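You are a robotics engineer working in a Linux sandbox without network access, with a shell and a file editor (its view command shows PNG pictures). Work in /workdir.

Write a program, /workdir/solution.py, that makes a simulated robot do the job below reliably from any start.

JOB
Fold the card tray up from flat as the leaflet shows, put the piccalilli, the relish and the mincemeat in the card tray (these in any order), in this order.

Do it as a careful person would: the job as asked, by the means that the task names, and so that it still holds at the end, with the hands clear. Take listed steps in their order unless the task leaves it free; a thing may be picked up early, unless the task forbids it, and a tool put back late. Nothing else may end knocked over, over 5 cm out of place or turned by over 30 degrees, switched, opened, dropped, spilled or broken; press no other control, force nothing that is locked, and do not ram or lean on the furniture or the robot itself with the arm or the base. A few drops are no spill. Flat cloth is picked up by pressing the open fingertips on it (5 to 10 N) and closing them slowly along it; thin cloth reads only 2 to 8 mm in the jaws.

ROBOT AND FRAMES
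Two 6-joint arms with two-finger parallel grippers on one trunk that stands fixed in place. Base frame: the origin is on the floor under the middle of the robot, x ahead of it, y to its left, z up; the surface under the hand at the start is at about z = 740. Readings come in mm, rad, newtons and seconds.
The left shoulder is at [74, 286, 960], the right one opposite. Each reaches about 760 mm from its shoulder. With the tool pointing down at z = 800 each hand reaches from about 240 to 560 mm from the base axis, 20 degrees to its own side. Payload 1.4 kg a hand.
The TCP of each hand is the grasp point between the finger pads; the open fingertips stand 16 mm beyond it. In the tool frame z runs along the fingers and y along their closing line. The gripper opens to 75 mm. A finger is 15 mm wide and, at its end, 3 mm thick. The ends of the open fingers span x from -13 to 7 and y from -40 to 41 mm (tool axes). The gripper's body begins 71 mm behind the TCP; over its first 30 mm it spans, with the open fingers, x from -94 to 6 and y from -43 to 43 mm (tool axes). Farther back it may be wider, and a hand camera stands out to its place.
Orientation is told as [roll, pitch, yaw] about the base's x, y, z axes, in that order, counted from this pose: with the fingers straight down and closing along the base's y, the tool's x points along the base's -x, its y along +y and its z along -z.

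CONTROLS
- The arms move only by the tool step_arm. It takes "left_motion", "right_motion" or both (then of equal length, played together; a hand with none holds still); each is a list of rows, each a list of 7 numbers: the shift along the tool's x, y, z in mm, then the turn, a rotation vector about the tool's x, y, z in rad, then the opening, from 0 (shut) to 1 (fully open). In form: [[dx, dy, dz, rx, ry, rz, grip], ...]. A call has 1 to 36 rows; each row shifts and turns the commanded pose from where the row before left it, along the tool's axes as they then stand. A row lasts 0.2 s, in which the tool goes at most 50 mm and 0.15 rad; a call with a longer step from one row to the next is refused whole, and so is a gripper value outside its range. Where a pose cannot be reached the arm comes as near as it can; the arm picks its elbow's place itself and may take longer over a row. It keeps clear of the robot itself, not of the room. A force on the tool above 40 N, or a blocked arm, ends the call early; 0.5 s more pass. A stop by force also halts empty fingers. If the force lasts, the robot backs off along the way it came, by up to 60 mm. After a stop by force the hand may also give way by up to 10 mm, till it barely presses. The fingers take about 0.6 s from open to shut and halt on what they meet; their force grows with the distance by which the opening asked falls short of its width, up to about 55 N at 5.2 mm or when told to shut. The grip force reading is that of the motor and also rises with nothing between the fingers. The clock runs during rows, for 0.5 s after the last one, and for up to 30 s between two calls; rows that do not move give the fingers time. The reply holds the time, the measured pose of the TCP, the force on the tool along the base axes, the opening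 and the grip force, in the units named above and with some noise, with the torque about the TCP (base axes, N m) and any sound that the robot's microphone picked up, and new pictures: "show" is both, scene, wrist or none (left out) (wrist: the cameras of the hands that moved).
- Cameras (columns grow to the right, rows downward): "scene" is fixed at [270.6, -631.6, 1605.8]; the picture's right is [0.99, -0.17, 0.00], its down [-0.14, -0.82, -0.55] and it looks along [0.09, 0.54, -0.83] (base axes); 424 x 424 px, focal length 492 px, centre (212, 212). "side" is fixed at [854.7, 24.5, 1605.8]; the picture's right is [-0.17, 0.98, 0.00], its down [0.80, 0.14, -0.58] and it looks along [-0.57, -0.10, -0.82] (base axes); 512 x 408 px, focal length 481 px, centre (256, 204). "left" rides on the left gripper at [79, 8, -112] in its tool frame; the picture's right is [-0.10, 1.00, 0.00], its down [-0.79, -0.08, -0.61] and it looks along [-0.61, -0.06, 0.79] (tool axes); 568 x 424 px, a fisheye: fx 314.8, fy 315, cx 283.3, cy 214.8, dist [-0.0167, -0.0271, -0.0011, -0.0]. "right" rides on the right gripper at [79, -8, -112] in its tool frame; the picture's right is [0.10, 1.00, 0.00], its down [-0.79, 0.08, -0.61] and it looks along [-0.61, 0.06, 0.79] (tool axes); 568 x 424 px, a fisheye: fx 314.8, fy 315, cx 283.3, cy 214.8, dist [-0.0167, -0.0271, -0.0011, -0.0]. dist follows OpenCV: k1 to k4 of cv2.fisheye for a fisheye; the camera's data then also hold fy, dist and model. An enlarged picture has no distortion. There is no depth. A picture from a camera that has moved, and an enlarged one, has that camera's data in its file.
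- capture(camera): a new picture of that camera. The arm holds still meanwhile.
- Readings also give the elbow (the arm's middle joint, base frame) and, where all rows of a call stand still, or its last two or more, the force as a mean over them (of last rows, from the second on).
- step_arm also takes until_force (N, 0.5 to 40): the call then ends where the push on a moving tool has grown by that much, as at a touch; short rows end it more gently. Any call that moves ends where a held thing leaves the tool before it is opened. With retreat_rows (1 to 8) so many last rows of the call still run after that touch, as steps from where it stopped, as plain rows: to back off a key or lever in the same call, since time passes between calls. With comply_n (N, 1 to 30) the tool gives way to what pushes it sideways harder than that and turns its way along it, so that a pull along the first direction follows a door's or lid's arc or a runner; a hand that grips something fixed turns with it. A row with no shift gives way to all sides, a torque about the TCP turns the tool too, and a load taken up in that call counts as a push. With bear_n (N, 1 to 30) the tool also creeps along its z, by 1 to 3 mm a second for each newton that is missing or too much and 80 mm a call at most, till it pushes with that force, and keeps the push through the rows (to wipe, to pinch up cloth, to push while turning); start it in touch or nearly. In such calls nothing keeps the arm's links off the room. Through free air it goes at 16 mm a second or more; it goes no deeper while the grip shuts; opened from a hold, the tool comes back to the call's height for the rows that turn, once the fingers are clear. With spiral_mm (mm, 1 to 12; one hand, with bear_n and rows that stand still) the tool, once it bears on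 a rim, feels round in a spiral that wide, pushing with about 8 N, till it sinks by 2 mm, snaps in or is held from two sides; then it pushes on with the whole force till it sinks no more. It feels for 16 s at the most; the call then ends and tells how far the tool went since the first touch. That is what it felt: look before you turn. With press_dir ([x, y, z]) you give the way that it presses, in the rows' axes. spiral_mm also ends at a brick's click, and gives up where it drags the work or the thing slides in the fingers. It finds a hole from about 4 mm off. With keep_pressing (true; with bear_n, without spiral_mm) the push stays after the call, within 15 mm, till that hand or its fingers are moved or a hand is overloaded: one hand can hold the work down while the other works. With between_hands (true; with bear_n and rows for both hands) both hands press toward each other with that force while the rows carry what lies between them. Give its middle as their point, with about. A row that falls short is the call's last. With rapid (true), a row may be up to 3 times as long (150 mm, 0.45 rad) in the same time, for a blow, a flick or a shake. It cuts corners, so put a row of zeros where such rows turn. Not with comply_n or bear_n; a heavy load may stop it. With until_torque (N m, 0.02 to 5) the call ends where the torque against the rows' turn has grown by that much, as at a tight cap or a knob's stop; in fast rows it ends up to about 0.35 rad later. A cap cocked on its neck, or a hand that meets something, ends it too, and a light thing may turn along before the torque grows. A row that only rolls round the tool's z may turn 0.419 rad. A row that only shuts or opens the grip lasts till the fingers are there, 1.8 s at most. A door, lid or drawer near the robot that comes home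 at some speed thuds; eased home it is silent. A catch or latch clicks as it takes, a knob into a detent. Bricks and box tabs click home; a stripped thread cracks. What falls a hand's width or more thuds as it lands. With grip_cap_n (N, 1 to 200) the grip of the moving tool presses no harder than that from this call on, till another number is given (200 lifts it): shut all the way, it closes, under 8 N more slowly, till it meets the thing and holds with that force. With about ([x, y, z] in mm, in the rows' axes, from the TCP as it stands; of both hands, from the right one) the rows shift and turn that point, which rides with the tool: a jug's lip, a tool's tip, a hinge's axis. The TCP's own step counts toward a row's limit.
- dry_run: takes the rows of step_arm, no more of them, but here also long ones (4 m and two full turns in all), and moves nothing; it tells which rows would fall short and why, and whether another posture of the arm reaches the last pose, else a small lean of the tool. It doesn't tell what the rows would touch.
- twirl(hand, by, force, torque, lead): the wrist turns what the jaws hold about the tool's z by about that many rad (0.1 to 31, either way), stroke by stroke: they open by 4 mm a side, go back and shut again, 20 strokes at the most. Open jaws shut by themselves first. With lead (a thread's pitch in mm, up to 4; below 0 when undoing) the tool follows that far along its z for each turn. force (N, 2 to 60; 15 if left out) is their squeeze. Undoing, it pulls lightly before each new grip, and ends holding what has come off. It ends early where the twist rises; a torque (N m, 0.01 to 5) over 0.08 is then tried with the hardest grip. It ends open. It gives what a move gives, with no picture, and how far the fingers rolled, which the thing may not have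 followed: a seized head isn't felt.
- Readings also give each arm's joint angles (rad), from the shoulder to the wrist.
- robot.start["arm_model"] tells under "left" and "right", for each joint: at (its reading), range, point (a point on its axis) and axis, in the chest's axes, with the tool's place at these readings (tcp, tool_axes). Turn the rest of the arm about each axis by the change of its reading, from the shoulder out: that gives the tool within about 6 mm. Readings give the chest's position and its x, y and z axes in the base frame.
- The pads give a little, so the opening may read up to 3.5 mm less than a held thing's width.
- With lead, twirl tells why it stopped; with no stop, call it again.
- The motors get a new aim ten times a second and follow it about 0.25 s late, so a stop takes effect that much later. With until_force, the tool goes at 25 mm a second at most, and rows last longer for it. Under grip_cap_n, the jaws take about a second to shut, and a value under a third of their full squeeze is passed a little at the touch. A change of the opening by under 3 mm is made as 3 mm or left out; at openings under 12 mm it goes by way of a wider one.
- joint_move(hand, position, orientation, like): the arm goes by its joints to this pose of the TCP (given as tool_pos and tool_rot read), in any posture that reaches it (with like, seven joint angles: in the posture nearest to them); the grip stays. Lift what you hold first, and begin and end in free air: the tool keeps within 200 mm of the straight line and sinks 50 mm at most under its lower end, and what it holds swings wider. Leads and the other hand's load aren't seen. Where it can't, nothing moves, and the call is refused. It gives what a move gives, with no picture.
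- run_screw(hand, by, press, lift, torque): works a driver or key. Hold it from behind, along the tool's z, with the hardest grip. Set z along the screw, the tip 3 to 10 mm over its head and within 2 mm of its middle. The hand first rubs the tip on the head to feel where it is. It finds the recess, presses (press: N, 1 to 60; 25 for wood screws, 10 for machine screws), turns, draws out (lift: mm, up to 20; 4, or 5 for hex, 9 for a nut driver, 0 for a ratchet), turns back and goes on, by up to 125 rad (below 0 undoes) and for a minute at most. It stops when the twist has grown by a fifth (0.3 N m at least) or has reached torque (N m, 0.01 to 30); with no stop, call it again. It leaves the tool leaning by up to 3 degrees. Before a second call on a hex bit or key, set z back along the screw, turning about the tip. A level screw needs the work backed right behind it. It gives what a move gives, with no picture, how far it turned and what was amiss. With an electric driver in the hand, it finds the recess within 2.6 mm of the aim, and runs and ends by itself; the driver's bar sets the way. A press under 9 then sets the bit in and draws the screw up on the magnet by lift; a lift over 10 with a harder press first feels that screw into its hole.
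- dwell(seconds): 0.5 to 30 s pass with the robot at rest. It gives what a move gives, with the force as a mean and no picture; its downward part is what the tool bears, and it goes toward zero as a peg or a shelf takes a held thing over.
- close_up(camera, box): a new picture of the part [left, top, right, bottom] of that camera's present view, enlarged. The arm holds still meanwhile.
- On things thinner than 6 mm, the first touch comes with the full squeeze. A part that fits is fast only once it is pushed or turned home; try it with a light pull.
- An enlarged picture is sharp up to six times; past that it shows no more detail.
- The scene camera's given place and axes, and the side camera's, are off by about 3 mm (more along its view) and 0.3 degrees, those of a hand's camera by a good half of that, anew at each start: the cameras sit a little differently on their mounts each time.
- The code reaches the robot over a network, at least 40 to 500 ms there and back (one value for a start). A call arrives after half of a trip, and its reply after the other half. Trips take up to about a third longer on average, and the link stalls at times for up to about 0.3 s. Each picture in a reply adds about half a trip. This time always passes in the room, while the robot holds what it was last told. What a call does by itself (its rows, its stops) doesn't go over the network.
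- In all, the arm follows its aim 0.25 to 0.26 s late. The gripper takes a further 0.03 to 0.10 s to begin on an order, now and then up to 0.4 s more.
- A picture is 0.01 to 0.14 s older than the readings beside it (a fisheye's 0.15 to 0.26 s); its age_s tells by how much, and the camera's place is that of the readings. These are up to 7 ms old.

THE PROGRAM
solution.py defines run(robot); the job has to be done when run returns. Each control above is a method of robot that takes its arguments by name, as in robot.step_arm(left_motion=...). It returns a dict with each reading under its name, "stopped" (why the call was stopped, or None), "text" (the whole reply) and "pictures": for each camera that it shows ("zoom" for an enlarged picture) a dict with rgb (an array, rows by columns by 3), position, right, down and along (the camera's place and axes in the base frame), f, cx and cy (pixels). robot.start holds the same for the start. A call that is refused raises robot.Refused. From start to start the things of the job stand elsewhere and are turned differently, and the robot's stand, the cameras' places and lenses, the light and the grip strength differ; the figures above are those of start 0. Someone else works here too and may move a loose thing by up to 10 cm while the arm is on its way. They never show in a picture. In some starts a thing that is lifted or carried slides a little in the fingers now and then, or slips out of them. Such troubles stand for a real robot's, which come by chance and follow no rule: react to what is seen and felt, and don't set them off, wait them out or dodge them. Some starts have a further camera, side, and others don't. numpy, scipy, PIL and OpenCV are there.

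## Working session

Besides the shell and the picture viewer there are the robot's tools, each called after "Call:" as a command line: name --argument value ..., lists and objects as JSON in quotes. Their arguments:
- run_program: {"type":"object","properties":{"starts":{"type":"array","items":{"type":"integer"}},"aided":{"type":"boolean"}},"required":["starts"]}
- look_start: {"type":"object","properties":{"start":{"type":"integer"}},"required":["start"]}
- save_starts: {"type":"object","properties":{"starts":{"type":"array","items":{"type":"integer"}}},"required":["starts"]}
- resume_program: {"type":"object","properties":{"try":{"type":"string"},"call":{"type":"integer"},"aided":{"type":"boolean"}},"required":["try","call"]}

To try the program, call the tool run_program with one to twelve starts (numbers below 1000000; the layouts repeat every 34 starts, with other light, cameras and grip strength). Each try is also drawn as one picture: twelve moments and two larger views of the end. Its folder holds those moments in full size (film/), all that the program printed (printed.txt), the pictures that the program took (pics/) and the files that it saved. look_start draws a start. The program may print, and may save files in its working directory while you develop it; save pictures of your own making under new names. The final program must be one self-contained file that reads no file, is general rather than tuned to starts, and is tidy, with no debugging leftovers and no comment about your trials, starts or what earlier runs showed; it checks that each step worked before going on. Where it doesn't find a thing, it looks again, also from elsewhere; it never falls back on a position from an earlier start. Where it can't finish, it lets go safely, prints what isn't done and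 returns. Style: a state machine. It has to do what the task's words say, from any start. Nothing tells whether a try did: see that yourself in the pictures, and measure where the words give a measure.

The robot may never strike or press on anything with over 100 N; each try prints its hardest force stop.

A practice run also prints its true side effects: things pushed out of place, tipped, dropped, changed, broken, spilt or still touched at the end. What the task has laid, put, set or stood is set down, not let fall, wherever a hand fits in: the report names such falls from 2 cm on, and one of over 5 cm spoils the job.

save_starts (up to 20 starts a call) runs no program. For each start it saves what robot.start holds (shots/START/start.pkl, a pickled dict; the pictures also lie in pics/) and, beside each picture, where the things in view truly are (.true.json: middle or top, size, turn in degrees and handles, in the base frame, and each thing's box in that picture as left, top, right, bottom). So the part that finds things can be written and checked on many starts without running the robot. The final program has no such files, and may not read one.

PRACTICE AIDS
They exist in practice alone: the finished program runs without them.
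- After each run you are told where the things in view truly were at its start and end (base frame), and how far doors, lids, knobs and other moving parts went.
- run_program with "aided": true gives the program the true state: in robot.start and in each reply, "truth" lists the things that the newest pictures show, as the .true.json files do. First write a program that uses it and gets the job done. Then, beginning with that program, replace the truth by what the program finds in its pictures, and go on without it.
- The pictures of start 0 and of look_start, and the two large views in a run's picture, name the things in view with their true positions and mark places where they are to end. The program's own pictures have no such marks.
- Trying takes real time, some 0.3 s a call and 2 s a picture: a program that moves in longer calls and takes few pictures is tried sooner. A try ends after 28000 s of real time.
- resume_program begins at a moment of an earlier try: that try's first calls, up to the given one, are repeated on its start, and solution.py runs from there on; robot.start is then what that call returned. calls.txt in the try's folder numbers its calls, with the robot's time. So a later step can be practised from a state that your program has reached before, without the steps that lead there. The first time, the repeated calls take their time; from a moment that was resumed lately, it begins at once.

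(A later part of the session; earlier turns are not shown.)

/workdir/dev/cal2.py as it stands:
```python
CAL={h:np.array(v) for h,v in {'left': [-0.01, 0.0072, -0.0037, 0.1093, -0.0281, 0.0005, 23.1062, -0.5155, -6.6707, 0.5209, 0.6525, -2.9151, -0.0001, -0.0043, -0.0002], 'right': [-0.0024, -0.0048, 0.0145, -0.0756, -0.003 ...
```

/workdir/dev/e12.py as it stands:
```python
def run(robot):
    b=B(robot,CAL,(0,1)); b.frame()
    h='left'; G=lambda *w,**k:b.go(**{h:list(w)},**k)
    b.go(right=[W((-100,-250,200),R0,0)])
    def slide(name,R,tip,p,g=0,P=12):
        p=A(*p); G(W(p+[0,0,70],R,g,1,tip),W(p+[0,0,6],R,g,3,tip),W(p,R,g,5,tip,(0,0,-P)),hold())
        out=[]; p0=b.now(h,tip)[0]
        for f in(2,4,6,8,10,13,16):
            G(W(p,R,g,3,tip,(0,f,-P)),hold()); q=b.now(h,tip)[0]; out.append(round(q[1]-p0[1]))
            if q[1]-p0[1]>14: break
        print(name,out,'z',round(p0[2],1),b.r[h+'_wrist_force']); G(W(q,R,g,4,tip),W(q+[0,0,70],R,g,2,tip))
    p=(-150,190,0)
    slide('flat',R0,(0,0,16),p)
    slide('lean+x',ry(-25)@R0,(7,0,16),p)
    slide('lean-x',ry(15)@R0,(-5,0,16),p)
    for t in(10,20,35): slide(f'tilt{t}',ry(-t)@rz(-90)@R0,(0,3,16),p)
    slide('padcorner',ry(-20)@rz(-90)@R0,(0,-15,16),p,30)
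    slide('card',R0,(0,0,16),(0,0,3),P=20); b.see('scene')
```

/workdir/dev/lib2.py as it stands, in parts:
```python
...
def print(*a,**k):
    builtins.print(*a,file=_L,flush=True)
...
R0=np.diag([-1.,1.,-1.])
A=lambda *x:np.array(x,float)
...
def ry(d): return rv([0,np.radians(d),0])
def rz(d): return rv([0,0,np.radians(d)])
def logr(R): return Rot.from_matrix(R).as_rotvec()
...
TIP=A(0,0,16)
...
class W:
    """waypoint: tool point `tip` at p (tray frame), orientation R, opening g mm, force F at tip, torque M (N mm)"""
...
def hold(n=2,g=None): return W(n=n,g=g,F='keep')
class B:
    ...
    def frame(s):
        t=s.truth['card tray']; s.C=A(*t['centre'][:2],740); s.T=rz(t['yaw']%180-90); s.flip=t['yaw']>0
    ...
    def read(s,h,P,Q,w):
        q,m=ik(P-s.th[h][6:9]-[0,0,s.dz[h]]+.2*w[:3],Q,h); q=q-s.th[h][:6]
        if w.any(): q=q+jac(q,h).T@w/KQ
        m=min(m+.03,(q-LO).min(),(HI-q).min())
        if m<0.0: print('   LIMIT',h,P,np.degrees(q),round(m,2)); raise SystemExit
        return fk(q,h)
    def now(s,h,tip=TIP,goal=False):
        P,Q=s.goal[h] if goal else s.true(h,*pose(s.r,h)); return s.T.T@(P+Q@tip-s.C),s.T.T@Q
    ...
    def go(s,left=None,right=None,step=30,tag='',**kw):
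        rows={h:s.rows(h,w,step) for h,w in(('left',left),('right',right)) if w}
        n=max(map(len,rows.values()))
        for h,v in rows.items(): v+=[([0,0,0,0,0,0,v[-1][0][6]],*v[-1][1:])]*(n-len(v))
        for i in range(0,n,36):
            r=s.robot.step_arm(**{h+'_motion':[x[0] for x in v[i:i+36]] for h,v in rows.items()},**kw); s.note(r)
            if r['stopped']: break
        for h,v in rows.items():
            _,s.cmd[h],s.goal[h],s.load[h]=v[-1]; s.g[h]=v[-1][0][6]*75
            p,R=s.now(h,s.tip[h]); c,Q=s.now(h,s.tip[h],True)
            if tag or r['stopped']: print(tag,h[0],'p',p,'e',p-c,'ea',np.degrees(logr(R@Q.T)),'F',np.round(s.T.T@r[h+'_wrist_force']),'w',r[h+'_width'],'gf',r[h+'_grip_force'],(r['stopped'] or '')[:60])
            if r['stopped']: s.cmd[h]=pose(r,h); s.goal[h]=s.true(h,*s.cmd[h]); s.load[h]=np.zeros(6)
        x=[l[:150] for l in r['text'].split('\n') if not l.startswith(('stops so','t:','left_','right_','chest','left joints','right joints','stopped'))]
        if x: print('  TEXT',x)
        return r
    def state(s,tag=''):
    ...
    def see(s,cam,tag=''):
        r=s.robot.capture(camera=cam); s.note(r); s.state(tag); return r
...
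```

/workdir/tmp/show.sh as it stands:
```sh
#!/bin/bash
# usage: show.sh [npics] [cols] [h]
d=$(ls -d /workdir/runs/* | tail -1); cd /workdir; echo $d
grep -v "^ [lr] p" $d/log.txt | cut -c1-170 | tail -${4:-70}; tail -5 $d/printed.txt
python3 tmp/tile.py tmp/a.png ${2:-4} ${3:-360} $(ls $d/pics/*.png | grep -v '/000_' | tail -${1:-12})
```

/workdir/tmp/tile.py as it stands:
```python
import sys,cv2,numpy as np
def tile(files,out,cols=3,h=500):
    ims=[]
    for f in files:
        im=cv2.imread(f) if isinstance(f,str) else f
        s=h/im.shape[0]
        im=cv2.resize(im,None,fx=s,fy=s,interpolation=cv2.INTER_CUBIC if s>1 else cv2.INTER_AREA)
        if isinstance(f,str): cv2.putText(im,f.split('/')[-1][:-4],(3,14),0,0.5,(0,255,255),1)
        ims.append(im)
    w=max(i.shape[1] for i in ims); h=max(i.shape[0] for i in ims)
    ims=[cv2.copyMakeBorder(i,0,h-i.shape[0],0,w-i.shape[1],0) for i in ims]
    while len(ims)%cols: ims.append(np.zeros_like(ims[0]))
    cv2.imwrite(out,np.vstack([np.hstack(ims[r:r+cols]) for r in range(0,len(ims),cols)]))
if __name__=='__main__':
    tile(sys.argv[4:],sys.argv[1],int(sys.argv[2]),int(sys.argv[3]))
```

Call:
run_program --starts '[2]' --aided true

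```text
start 2: the program ran to its end; ended at 39 s after 23 calls; force stops 0; side effects: none; picture: runs/022_start2/film.png
truly, at the start (base frame, mm): card tray middle [433.0, -54.0, 741.0], turned 94.0 degrees; piccalilli middle [446.0, 307.0, 775.0], turned -116.0 degrees; card tray inside top [429.0, -54.0, 743.0], turned 94.0 degrees; relish middle [494.0, -391.0, 775.0], turned -99.0 degrees; mincemeat middle [315.0, -364.0, 775.0], turned -59.0 degrees; card tray right back ear middle [345.0, 75.0, 741.0], turned to -0.0 degrees (shut 90.0, open 0.0); card tray back wall middle [353.0, -60.0, 741.0], turned to -0.0 degrees (shut 90.0, open 0.0); card tray right outer wall middle [424.0, 83.0, 741.0], turned to 0.0 degrees (shut 90.0, open 0.0); card tray right wall top middle [422.0, 110.0, 741.0], turned to -0.0 degrees (shut 90.0, open 0.0); card tray right inner wall middle [420.0, 137.0, 741.0], turned to -0.0 degrees (shut 90.0, open 0.0); card tray left back ear middle [363.0, -194.0, 741.0], turned to 0.0 degrees (shut 90.0, open 0.0); card tray left inner wall middle [446.0, -245.0, 741.0], turned to -0.0 degrees (shut 90.0, open 0.0); card tray right front ear middle [503.0, 85.0, 741.0], turned to 0.0 degrees (shut 90.0, open 0.0); card tray left wall top middle [445.0, -219.0, 741.0], turned to -0.0 degrees (shut 90.0, open 0.0); card tray left outer wall middle [443.0, -191.0, 741.0], turned to 0.0 degrees (shut 90.0, open 0.0); card tray front wall middle [514.0, -49.0, 741.0], turned to -0.0 degrees (shut 90.0, open 0.0)
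truly, at the end (base frame, mm): card tray middle [433.0, -54.0, 741.0], turned 94.0 degrees; piccalilli middle [446.0, 307.0, 775.0], turned -116.0 degrees; card tray inside top [429.0, -54.0, 743.0], turned 94.0 degrees; relish middle [494.0, -391.0, 775.0], turned -99.0 degrees; mincemeat middle [315.0, -364.0, 775.0], turned -59.0 degrees; card tray right back ear middle [345.0, 75.0, 741.0], turned to -0.0 degrees (shut 90.0, open 0.0); card tray back wall middle [353.0, -60.0, 741.0], turned to -0.0 degrees (shut 90.0, open 0.0); card tray right outer wall middle [424.0, 83.0, 741.0], turned to 0.0 degrees (shut 90.0, open 0.0); card tray right wall top middle [422.0, 110.0, 741.0], turned to -0.0 degrees (shut 90.0, open 0.0); card tray right inner wall middle [420.0, 137.0, 741.0], turned to -0.0 degrees (shut 90.0, open 0.0); card tray right front ear middle [503.0, 85.0, 741.0], turned to 0.0 degrees (shut 90.0, open 0.0); card tray front wall middle [514.0, -49.0, 741.0], turned to -0.0 degrees (shut 90.0, open 0.0); card tray left inner wall middle [446.0, -245.0, 741.0], turned to -0.0 degrees (shut 90.0, open 0.0); card tray left back ear middle [363.0, -194.0, 741.0], turned to 0.0 degrees (shut 90.0, open 0.0); card tray left wall top middle [445.0, -219.0, 741.0], turned to -0.0 degrees (shut 90.0, open 0.0); card tray left outer wall middle [443.0, -191.0, 741.0], turned to 0.0 degrees (shut 90.0, open 0.0)
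truly, parts that move: card tray right back ear turns from 90 (shut) to 0 (open) degrees: -0 at the start, -0 to -0 on the way, -0 at the end; card tray back wall turns from 90 (shut) to 0 (open) degrees: -0 at the start, -0 to -0 on the way, -0 at the end; card tray right outer wall turns from 90 (shut) to 0 (open) degrees: 0 at the start, 0 to 0 on the way, 0 at the end; card tray right wall top turns from 90 (shut) to 0 (open) degrees: -0 at the start, -0 to -0 on the way, -0 at the end; card tray right inner wall turns from 90 (shut) to 0 (open) degrees: -0 at the start, -0 to -0 on the way, -0 at the end; card tray left back ear turns from 90 (shut) to 0 (open) degrees: 0 at the start, 0 to 0 on the way, 0 at the end; card tray left inner wall turns from 90 (shut) to 0 (open) degrees: -0 at the start, -0 to -0 on the way, -0 at the end; card tray right front ear turns from 90 (shut) to 0 (open) degrees: 0 at the start, 0 to 0 on the way, 0 at the end
```

```bash
cd /workdir; tmp/show.sh 1 1 400 | cut -c1-130
```

```text
/workdir/runs/022_start2
  TEXT ["left hand out of reach, approached as far as the arm can: row 2 (row 2: the arm would meet the robot's body; short by 3.0
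  TEXT ["left hand out of reach, approached as far as the arm can: row 1 (row 1: the arm would meet the robot's body; short by 4.0
  TEXT ["left hand out of reach, approached as far as the arm can: row 1 (row 1: the arm would meet the robot's body; short by 4.0
  TEXT ["left hand out of reach, approached as far as the arm can: row 1 (row 1: the arm would meet the robot's body; short by 4.0
  TEXT ["left hand out of reach, approached as far as the arm can: row 1 (row 1: the arm would meet the robot's body; short by 5.0
  TEXT ["left hand out of reach, approached as far as the arm can: row 1 (row 1: the arm would meet the robot's body; short by 5.0
flat [2, 2, 2, 2, 2, 2, 2] z -3.8 [1.3, -3.0, 7.1]
  TEXT ["left hand out of reach, approached as far as the arm can: row 6 (row 6: the arm would meet the robot's body; short by 13.
  TEXT ["left hand out of reach, approached as far as the arm can: row 3 (row 3: the arm would meet the robot's body; short by 4.0
  TEXT ["left hand out of reach, approached as far as the arm can: row 1 (row 1: the arm would meet the robot's body; short by 4.0
  TEXT ["left hand out of reach, approached as far as the arm can: row 1 (row 1: the arm would meet the robot's body; short by 4.0
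  TEXT ["left hand out of reach, approached as far as the arm can: row 1 (row 1: the arm would meet the robot's body; short by 4.0
  TEXT ["left hand out of reach, approached as far as the arm can: row 1 (row 1: the arm would meet the robot's body; short by 4.0
  TEXT ["left hand out of reach, approached as far as the arm can: row 1 (row 1: the arm would meet the robot's body; short by 6.0
  TEXT ["left hand out of reach, approached as far as the arm can: row 1 (row 1: the arm would meet the robot's body; short by 6.0
lean+x [4, 4, 4, 4, 4, 4, 4] z 51.9 [1.0, 0.3, 0.4]
lean-x [5, 12, 19] z 125.5 [2.8, -1.0, 0.2]
   LIMIT left [368.8  13.7 934.6] [-36.5  52.7  40.7  91.6  11.4 -40.1] -0.14Traceback (most recent call last):
  File "/workdir/tmp/tile.py", line 15, in <module>
    tile(sys.argv[4:],sys.argv[1],int(sys.argv[2]),int(sys.argv[3]))
    ~~~~^^^^^^^^^^^^^^^^^^^^^^^^^^^^^^^^^^^^^^^^^^^^^^^^^^^^^^^^^^^^
  File "/workdir/tmp/tile.py", line 10, in tile
    w=max(i.shape[1] for i in ims); h=max(i.shape[0] for i in ims)
ValueError: max() iterable argument is empty
```

```bash
cd /workdir
python3 - <<'EOF'
s=open('dev/lib2.py').read()
s=s.replace("            if r['stopped']: break\n","            short='out of reach' in r['text']\n            if r['stopped'] or short: break\n")
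s=s.replace("            if r['stopped']: s.cmd[h]","            if r['stopped'] or short: s.cmd[h]")
s=s.replace("if x: print('  TEXT',x)","if x: print('  TEXT',x)\n        if short: raise SystemExit")
open('dev/lib2.py','w').write(s)
s=open('dev/e12.py').read()
s=s.replace("p=(-150,190,0)","p=(-55,265,0)").replace("b.go(right=[W((-100,-250,200),R0,0)])","""b.go(right=[W((-60,-250,200),R0,0)])
    for nm,R in(('R0',R0),('lean30',ry(-30)@R0),('yaw-90',rz(-90)@R0),('yaw-90 t30',ry(-30)@rz(-90)@R0),('yaw-90 t50',ry(-50)@rz(-90)@R0)):
        for y in(20,150):
            p,Q=b.cmd[h]; lo,hi=100,420
            while hi-lo>6:
                x=(lo+hi)/2; P=A(x,y,745)-R@TIP
                t=robot.dry_run(left_motion=[[*(Q.T@(A(420,y,P[2])-p)),*logr(Q.T@R),0],[*(R.T@A(x-420,0,0)),0,0,0,0]])['text']
                if 'short' in t and 'row 2' in t: lo=x; why=t
                else: hi=x
            print(nm,y,hi,why[:140].replace('\\n',' '))""")
open('dev/e12.py','w').write(s)
EOF
cat dev/lib2.py dev/cal2.py dev/e12.py > solution.py
```

```text
(no output)
```

Call:
run_program --starts '[2]' --aided true

```text
start 2: the program ran to its end; ended at 145 s after 117 calls; force stops 1, the hardest at 40 N; side effects: none; picture: runs/023_start2/film.png
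truly, at the start (base frame, mm): card tray middle [433.0, -54.0, 741.0], turned 94.0 degrees; piccalilli middle [446.0, 307.0, 775.0], turned -116.0 degrees; card tray inside top [429.0, -54.0, 743.0], turned 94.0 degrees; relish middle [494.0, -391.0, 775.0], turned -99.0 degrees; mincemeat middle [315.0, -364.0, 775.0], turned -59.0 degrees; card tray right back ear middle [345.0, 75.0, 741.0], turned to -0.0 degrees (shut 90.0, open 0.0); card tray back wall middle [353.0, -60.0, 741.0], turned to -0.0 degrees (shut 90.0, open 0.0); card tray right outer wall middle [424.0, 83.0, 741.0], turned to 0.0 degrees (shut 90.0, open 0.0); card tray right wall top middle [422.0, 110.0, 741.0], turned to -0.0 degrees (shut 90.0, open 0.0); card tray right inner wall middle [420.0, 137.0, 741.0], turned to -0.0 degrees (shut 90.0, open 0.0); card tray left back ear middle [363.0, -194.0, 741.0], turned to 0.0 degrees (shut 90.0, open 0.0); card tray left inner wall middle [446.0, -245.0, 741.0], turned to -0.0 degrees (shut 90.0, open 0.0); card tray right front ear middle [503.0, 85.0, 741.0], turned to 0.0 degrees (shut 90.0, open 0.0); card tray left wall top middle [445.0, -219.0, 741.0], turned to -0.0 degrees (shut 90.0, open 0.0); card tray left outer wall middle [443.0, -191.0, 741.0], turned to 0.0 degrees (shut 90.0, open 0.0); card tray front wall middle [514.0, -49.0, 741.0], turned to -0.0 degrees (shut 90.0, open 0.0)
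truly, at the end (base frame, mm): card tray middle [433.0, -54.0, 741.0], turned 94.0 degrees; piccalilli middle [446.0, 307.0, 775.0], turned -116.0 degrees; card tray inside top [429.0, -54.0, 743.0], turned 94.0 degrees; relish middle [494.0, -391.0, 775.0], turned -99.0 degrees; mincemeat middle [315.0, -364.0, 775.0], turned -59.0 degrees; card tray right inner wall middle [420.0, 137.0, 741.0], turned to -0.0 degrees (shut 90.0, open 0.0); card tray right wall top middle [422.0, 110.0, 741.0], turned to -0.0 degrees (shut 90.0, open 0.0); card tray right back ear middle [345.0, 75.0, 741.0], turned to -0.0 degrees (shut 90.0, open 0.0); card tray right outer wall middle [424.0, 83.0, 741.0], turned to 0.0 degrees (shut 90.0, open 0.0); card tray left inner wall middle [446.0, -245.0, 741.0], turned to -0.0 degrees (shut 90.0, open 0.0); card tray left wall top middle [445.0, -219.0, 741.0], turned to -0.0 degrees (shut 90.0, open 0.0); card tray right front ear middle [503.0, 85.0, 741.0], turned to 0.0 degrees (shut 90.0, open 0.0); card tray left back ear middle [363.0, -194.0, 741.0], turned to 0.0 degrees (shut 90.0, open 0.0); card tray left outer wall middle [443.0, -191.0, 741.0], turned to 0.0 degrees (shut 90.0, open 0.0); card tray left front ear middle [522.0, -183.0, 741.0], turned to -0.0 degrees (shut 90.0, open 0.0); card tray back wall middle [353.0, -60.0, 741.0], turned to -0.0 degrees (shut 90.0, open 0.0)
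truly, parts that move: card tray right back ear turns from 90 (shut) to 0 (open) degrees: -0 at the start, -0 to -0 on the way, -0 at the end; card tray back wall turns from 90 (shut) to 0 (open) degrees: -0 at the start, -0 to -0 on the way, -0 at the end; card tray right outer wall turns from 90 (shut) to 0 (open) degrees: 0 at the start, 0 to 0 on the way, 0 at the end; card tray right wall top turns from 90 (shut) to 0 (open) degrees: -0 at the start, -0 to -0 on the way, -0 at the end; card tray right inner wall turns from 90 (shut) to 0 (open) degrees: -0 at the start, -0 to -0 on the way, -0 at the end; card tray left back ear turns from 90 (shut) to 0 (open) degrees: 0 at the start, 0 to 0 on the way, 0 at the end; card tray left inner wall turns from 90 (shut) to 0 (open) degrees: -0 at the start, -0 to -0 on the way, -0 at the end; card tray right front ear turns from 90 (shut) to 0 (open) degrees: 0 at the start, 0 to 0 on the way, 0 at the end
```

```bash
cd /workdir; tmp/show.sh 1 1 400 | cut -c1-170
```

```text
/workdir/runs/023_start2
R0 20 170.0 left hand would fall short: row 2 (row 2: the arm would meet the robot's body; short by 7.0 mm and 0.0 rad; no clear posture reaches the las
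R0 150 170.0 left hand would fall short: row 2 (row 2: the arm would meet the robot's body; short by 7.0 mm and 0.0 rad; no clear posture reaches the las
lean30 20 315.0 left hand would fall short: row 2 (row 2: the arm would meet the robot's body; short by 5.0 mm and 0.0 rad; no clear posture reaches the las
lean30 150 315.0 left hand would fall short: row 2 (row 2: the arm would meet the robot's body; short by 5.0 mm and 0.0 rad; no clear posture reaches the las
yaw-90 20 230.0 left hand would fall short: row 2 (row 2: the arm would meet the robot's body; short by 3.0 mm and 0.0 rad; no clear posture reaches the las
yaw-90 150 230.0 left hand would fall short: row 2 (row 2: the arm would meet the robot's body; short by 3.0 mm and 0.0 rad; no clear posture reaches the las
yaw-90 t30 20 250.0 left hand would fall short: row 2 (row 2: the arm would meet the robot's body; short by 8.0 mm and 0.0 rad; no clear posture reaches the las
yaw-90 t30 150 255.0 left hand would fall short: row 2 (row 2: the arm would meet the robot's body; short by 4.0 mm and 0.0 rad; no clear posture reaches the las
yaw-90 t50 20 330.0 left hand would fall short: row 2 (row 2: the arm would meet the robot's body; short by 3.0 mm and 0.0 rad; no clear posture reaches the las
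yaw-90 t50 150 330.0 left hand would fall short: row 2 (row 2: the arm would meet the robot's body; short by 3.0 mm and 0.0 rad; no clear posture reaches the las
flat [1, 2, 6, 10, 15] z -4.7 [1.6, -7.0, 10.0]
lean+x [2, 2, 4, 5, 7, 15] z -5.0 [1.8, -11.9, 15.9]
lean-x [1, 2, 3, 3, 5, 20] z -5.3 [0.8, -8.3, 13.9]
tilt10 [2, 4, 4, 9, 33] z -4.3 [1.2, -2.3, 2.3]
tilt20 [2, 4, 5, 6, 7, 16] z -4.3 [-2.9, -14.5, 20.2]
tilt35 [2, 4, 0, 6, 7, 9, 32] z -6.0 [-6.6, -16.9, 25.4]
padcorner [1, 3, 3, 4, 5, 6, 26] z -8.5 [-0.8, -16.8, 25.8]
   LIMIT left [433. -54. 829.] [-41.1  76.7  14.   82.9   1.6 -45.7] -0.01Traceback (most recent call last):
  File "/workdir/tmp/tile.py", line 15, in <module>
    tile(sys.argv[4:],sys.argv[1],int(sys.argv[2]),int(sys.argv[3]))
    ~~~~^^^^^^^^^^^^^^^^^^^^^^^^^^^^^^^^^^^^^^^^^^^^^^^^^^^^^^^^^^^^
  File "/workdir/tmp/tile.py", line 10, in tile
    w=max(i.shape[1] for i in ims); h=max(i.shape[0] for i in ims)
ValueError: max() iterable argument is empty
```

```bash
cd /workdir
cat > dev/e12.py <<'EOF'
def run(robot):
    b=B(robot,CAL,(3,5)); b.frame()
    h='right'; G=lambda *w,**k:b.go(**{h:list(w)},**k)
    def slide(name,R,tip,p,g=0,P=10,fs=(2,3,4,5,6,7,8,10,12,14)):
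        b.frame(); p=A(*p); G(W(p+[0,0,70],R,g,1,tip),W(p+[0,0,6],R,g,3,tip),W(p,R,g,5,tip,(0,0,-P)),hold())
        out=[]; p0=b.now(h,tip)[0]
        for f in fs:
            G(W(p,R,g,3,tip,(0,f,-P)),hold()); q=b.now(h,tip)[0]; F=b.r[h+'_wrist_force']; out.append((round(q[1]-p0[1]),round(-F[1]),round(F[2])))
            if q[1]-p0[1]>14: break
        print(name,*out); G(W(q,R,g,4,tip),W(q+[0,0,70],R,g,2,tip)); b.see('right')
    b.go(left=[W((-50,200,200),R0,0)])
    slide('card',R0,(0,0,16),(0,-60,3),P=20,fs=(4,6,8,10,12,14,16,18))
    b.frame(); RL=ry(-10)@R0
    b.go(left=[W((0,120,70),RL,0),W((0,120,8),n=3),W((0,120,3),n=4,F=(0,-4,-28)),hold()],tag='hold')
    slide('flat',R0,(0,0,16),(0,-80,3))
    slide('lean+x',ry(-25)@R0,(7,0,16),(0,-80,3))
    for t in(12,30): slide(f'tilt{t}',ry(-t)@rz(90)@R0,(0,-3,16),(0,-100,3))
    slide('padcorner',ry(-20)@rz(90)@R0,(0,15,16),(0,-100,3),30)
EOF
cat dev/lib2.py dev/cal2.py dev/e12.py > solution.py
```

```text
(no output)
```

Call:
run_program --starts '[2]' --aided true

```text
start 2: the program ran to its end; ended at 140 s after 70 calls; force stops 0; side effects: fete tray right side is still touched; picture: runs/024_start2/film.png
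truly, at the start (base frame, mm): card tray middle [433.0, -54.0, 741.0], turned 94.0 degrees; piccalilli middle [446.0, 307.0, 775.0], turned -116.0 degrees; card tray inside top [429.0, -54.0, 743.0], turned 94.0 degrees; relish middle [494.0, -391.0, 775.0], turned -99.0 degrees; mincemeat middle [315.0, -364.0, 775.0], turned -59.0 degrees; card tray right back ear middle [345.0, 75.0, 741.0], turned to -0.0 degrees (shut 90.0, open 0.0); card tray back wall middle [353.0, -60.0, 741.0], turned to -0.0 degrees (shut 90.0, open 0.0); card tray right outer wall middle [424.0, 83.0, 741.0], turned to 0.0 degrees (shut 90.0, open 0.0); card tray right wall top middle [422.0, 110.0, 741.0], turned to -0.0 degrees (shut 90.0, open 0.0); card tray right inner wall middle [420.0, 137.0, 741.0], turned to -0.0 degrees (shut 90.0, open 0.0); card tray left back ear middle [363.0, -194.0, 741.0], turned to 0.0 degrees (shut 90.0, open 0.0); card tray left inner wall middle [446.0, -245.0, 741.0], turned to -0.0 degrees (shut 90.0, open 0.0); card tray right front ear middle [503.0, 85.0, 741.0], turned to 0.0 degrees (shut 90.0, open 0.0); card tray left wall top middle [445.0, -219.0, 741.0], turned to -0.0 degrees (shut 90.0, open 0.0); card tray left outer wall middle [443.0, -191.0, 741.0], turned to 0.0 degrees (shut 90.0, open 0.0); card tray front wall middle [514.0, -49.0, 741.0], turned to -0.0 degrees (shut 90.0, open 0.0)
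truly, at the end (base frame, mm): card tray middle [438.0, -32.0, 742.0], turned 94.0 degrees; piccalilli middle [446.0, 307.0, 775.0], turned -116.0 degrees; card tray inside top [434.0, -32.0, 743.0], turned 94.0 degrees; relish middle [494.0, -391.0, 775.0], turned -99.0 degrees; mincemeat middle [315.0, -364.0, 775.0], turned -59.0 degrees; card tray right outer wall middle [428.0, 105.0, 741.0], turned to -0.0 degrees (shut 90.0, open 0.0); card tray right wall top middle [426.0, 132.0, 741.0], turned to 0.1 degrees (shut 90.0, open 0.0); card tray right inner wall middle [424.0, 159.0, 742.0], turned to -0.0 degrees (shut 90.0, open 0.0); card tray right back ear middle [349.0, 96.0, 742.0], turned to 0.1 degrees (shut 90.0, open 0.0); card tray right front ear middle [507.0, 108.0, 742.0], turned to 0.0 degrees (shut 90.0, open 0.0); card tray left outer wall middle [449.0, -169.0, 742.0], turned to 0.0 degrees (shut 90.0, open 0.0); card tray left wall top middle [451.0, -196.0, 742.0], turned to -0.0 degrees (shut 90.0, open 0.0); card tray left front ear middle [527.0, -160.0, 742.0], turned to 0.0 degrees (shut 90.0, open 0.0); card tray left back ear middle [369.0, -172.0, 742.0], turned to 0.0 degrees (shut 90.0, open 0.0); card tray left inner wall middle [453.0, -223.0, 742.0], turned to -0.0 degrees (shut 90.0, open 0.0); card tray back wall middle [358.0, -38.0, 742.0], turned to 0.0 degrees (shut 90.0, open 0.0)
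truly, parts that move: card tray right back ear turns from 90 (shut) to 0 (open) degrees: -0 at the start, -0 to 0.1 on the way, 0.1 at the end; card tray back wall turns from 90 (shut) to 0 (open) degrees: -0 at the start, -0 to 0.1 on the way, 0 at the end; card tray right outer wall turns from 90 (shut) to 0 (open) degrees: 0 at the start, 0 to 0.1 on the way, -0 at the end; card tray right wall top turns from 90 (shut) to 0 (open) degrees: -0 at the start, -0 to 0.1 on the way, 0.1 at the end; card tray right inner wall turns from 90 (shut) to 0 (open) degrees: -0 at the start, -0 to -0 on the way, -0 at the end; card tray left back ear turns from 90 (shut) to 0 (open) degrees: 0 at the start, 0 to 0 on the way, 0 at the end; card tray left inner wall turns from 90 (shut) to 0 (open) degrees: -0 at the start, -0 to -0 on the way, -0 at the end; card tray right front ear turns from 90 (shut) to 0 (open) degrees: 0 at the start, 0 to 0 on the way, 0 at the end
```

```bash
cd /workdir; tmp/show.sh 1 1 400 | cut -c1-170
```

```text
/workdir/runs/024_start2
card (2, 4, 25) (3, 10, 26) (4, 10, 25) (12, 10, 24) (25, 10, 23)
  ==   [ 7. 22.  1.] 94.0 0
hold l p [ -9.8 121.8  -2.8] e [-9.8  1.8 -5.8] ea [ 0.5  2.1 -0.2] F [-1.  3. 29.] w 0.0 gf 40.5 
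flat (3, 3, 12) (4, 1, 13) (5, 7, 12) (5, 8, 13) (5, 8, 13) (6, 9, 13) (6, 10, 14) (24, 6, 10)
  ==   [0. 0. 2.] 94.0 0
lean+x (2, 4, 16) (2, 2, 17) (3, 4, 16) (4, 6, 18) (4, 9, 17) (5, 7, 16) (6, 8, 18) (33, 4, 8)
  ==   [0. 0. 2.] 94.0 0
tilt12 (1, 2, 17) (2, 1, 17) (3, 1, 18) (4, 3, 20) (4, 2, 19) (5, 4, 18) (5, 5, 18) (6, 8, 20) (7, 10, 20) (8, 12, 22)
  ==   [0. 0. 2.] 94.0 0
tilt30 (1, 1, 23) (1, 3, 24) (1, 1, 23) (2, 2, 22) (4, 4, 24) (4, 7, 25) (5, 8, 25) (5, 7, 25) (22, 9, 16)
  ==   [0. 0. 2.] 94.0 0
padcorner (1, 0, 18) (2, 0, 18) (3, 2, 18) (4, 6, 19) (4, 5, 21) (5, 7, 20) (6, 6, 20) (6, 11, 20) (8, 15, 22) (8, 15, 22)
  ==   [0. 0. 2.] 94.0 0
```

```bash
cd /workdir
ls runs/00[345]*/pics | grep -c zoom; ls runs/003_start0/pics runs/004_start19/pics runs/005_start16/pics | grep zoom.png | tr '\n' ' '; sed -n 1,40p tmp/fing.py
```

```text
24
001_zoom.png 002_zoom.png 003_zoom.png 004_zoom.png 005_zoom.png 006_zoom.png 007_zoom.png 027_zoom.png 002_zoom.png 004_zoom.png 008_zoom.png 010_zoom.png import pickle,glob,numpy as np,cv2,sys
sys.path.insert(0,'tmp'); from tile import tile
exec(open('dev/lib.py').read().replace("open('log.txt','w')","__import__('sys').stdout"))
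ims=[]
for f in sorted(glob.glob('runs/005_start16/v*.pkl')):
    p,R,c,ax=pickle.load(open(f,'rb'))
    S=3
    A,Z=np.meshgrid(np.arange(-130,130,1/S),np.arange(-170,40,1/S))
    P=p+A[...,None]*R[:,1-ax]+Z[...,None]*R[:,2]
    m=proj(P,c).astype(np.float32)
    o=cv2.remap(c['rgb'][...,::-1],m[...,0],m[...,1],cv2.INTER_CUBIC)
    o=(255*(o/255.)**.55).astype(np.uint8)
    g=o.copy()
    for a in range(-120,130,20): cv2.line(g,((a+130)*S,0),((a+130)*S,700),(0,255,255) if a==0 else (255,200,0)); cv2.putText(o,str(a),((a+130)*S-10,625),0,.4,(0,0,255))
    for z in range(-160,40,20): cv2.line(g,(0,(z+170)*S),(800,(z+170)*S),(0,255,255) if z==0 else (255,200,0)); cv2.putText(o,str(z),(0,(z+170)*S),0,.4,(0,0,255))
    ims.append(cv2.addWeighted(o,.75,g,.25,0))
tile(ims,'tmp/a.png',2,630)
```

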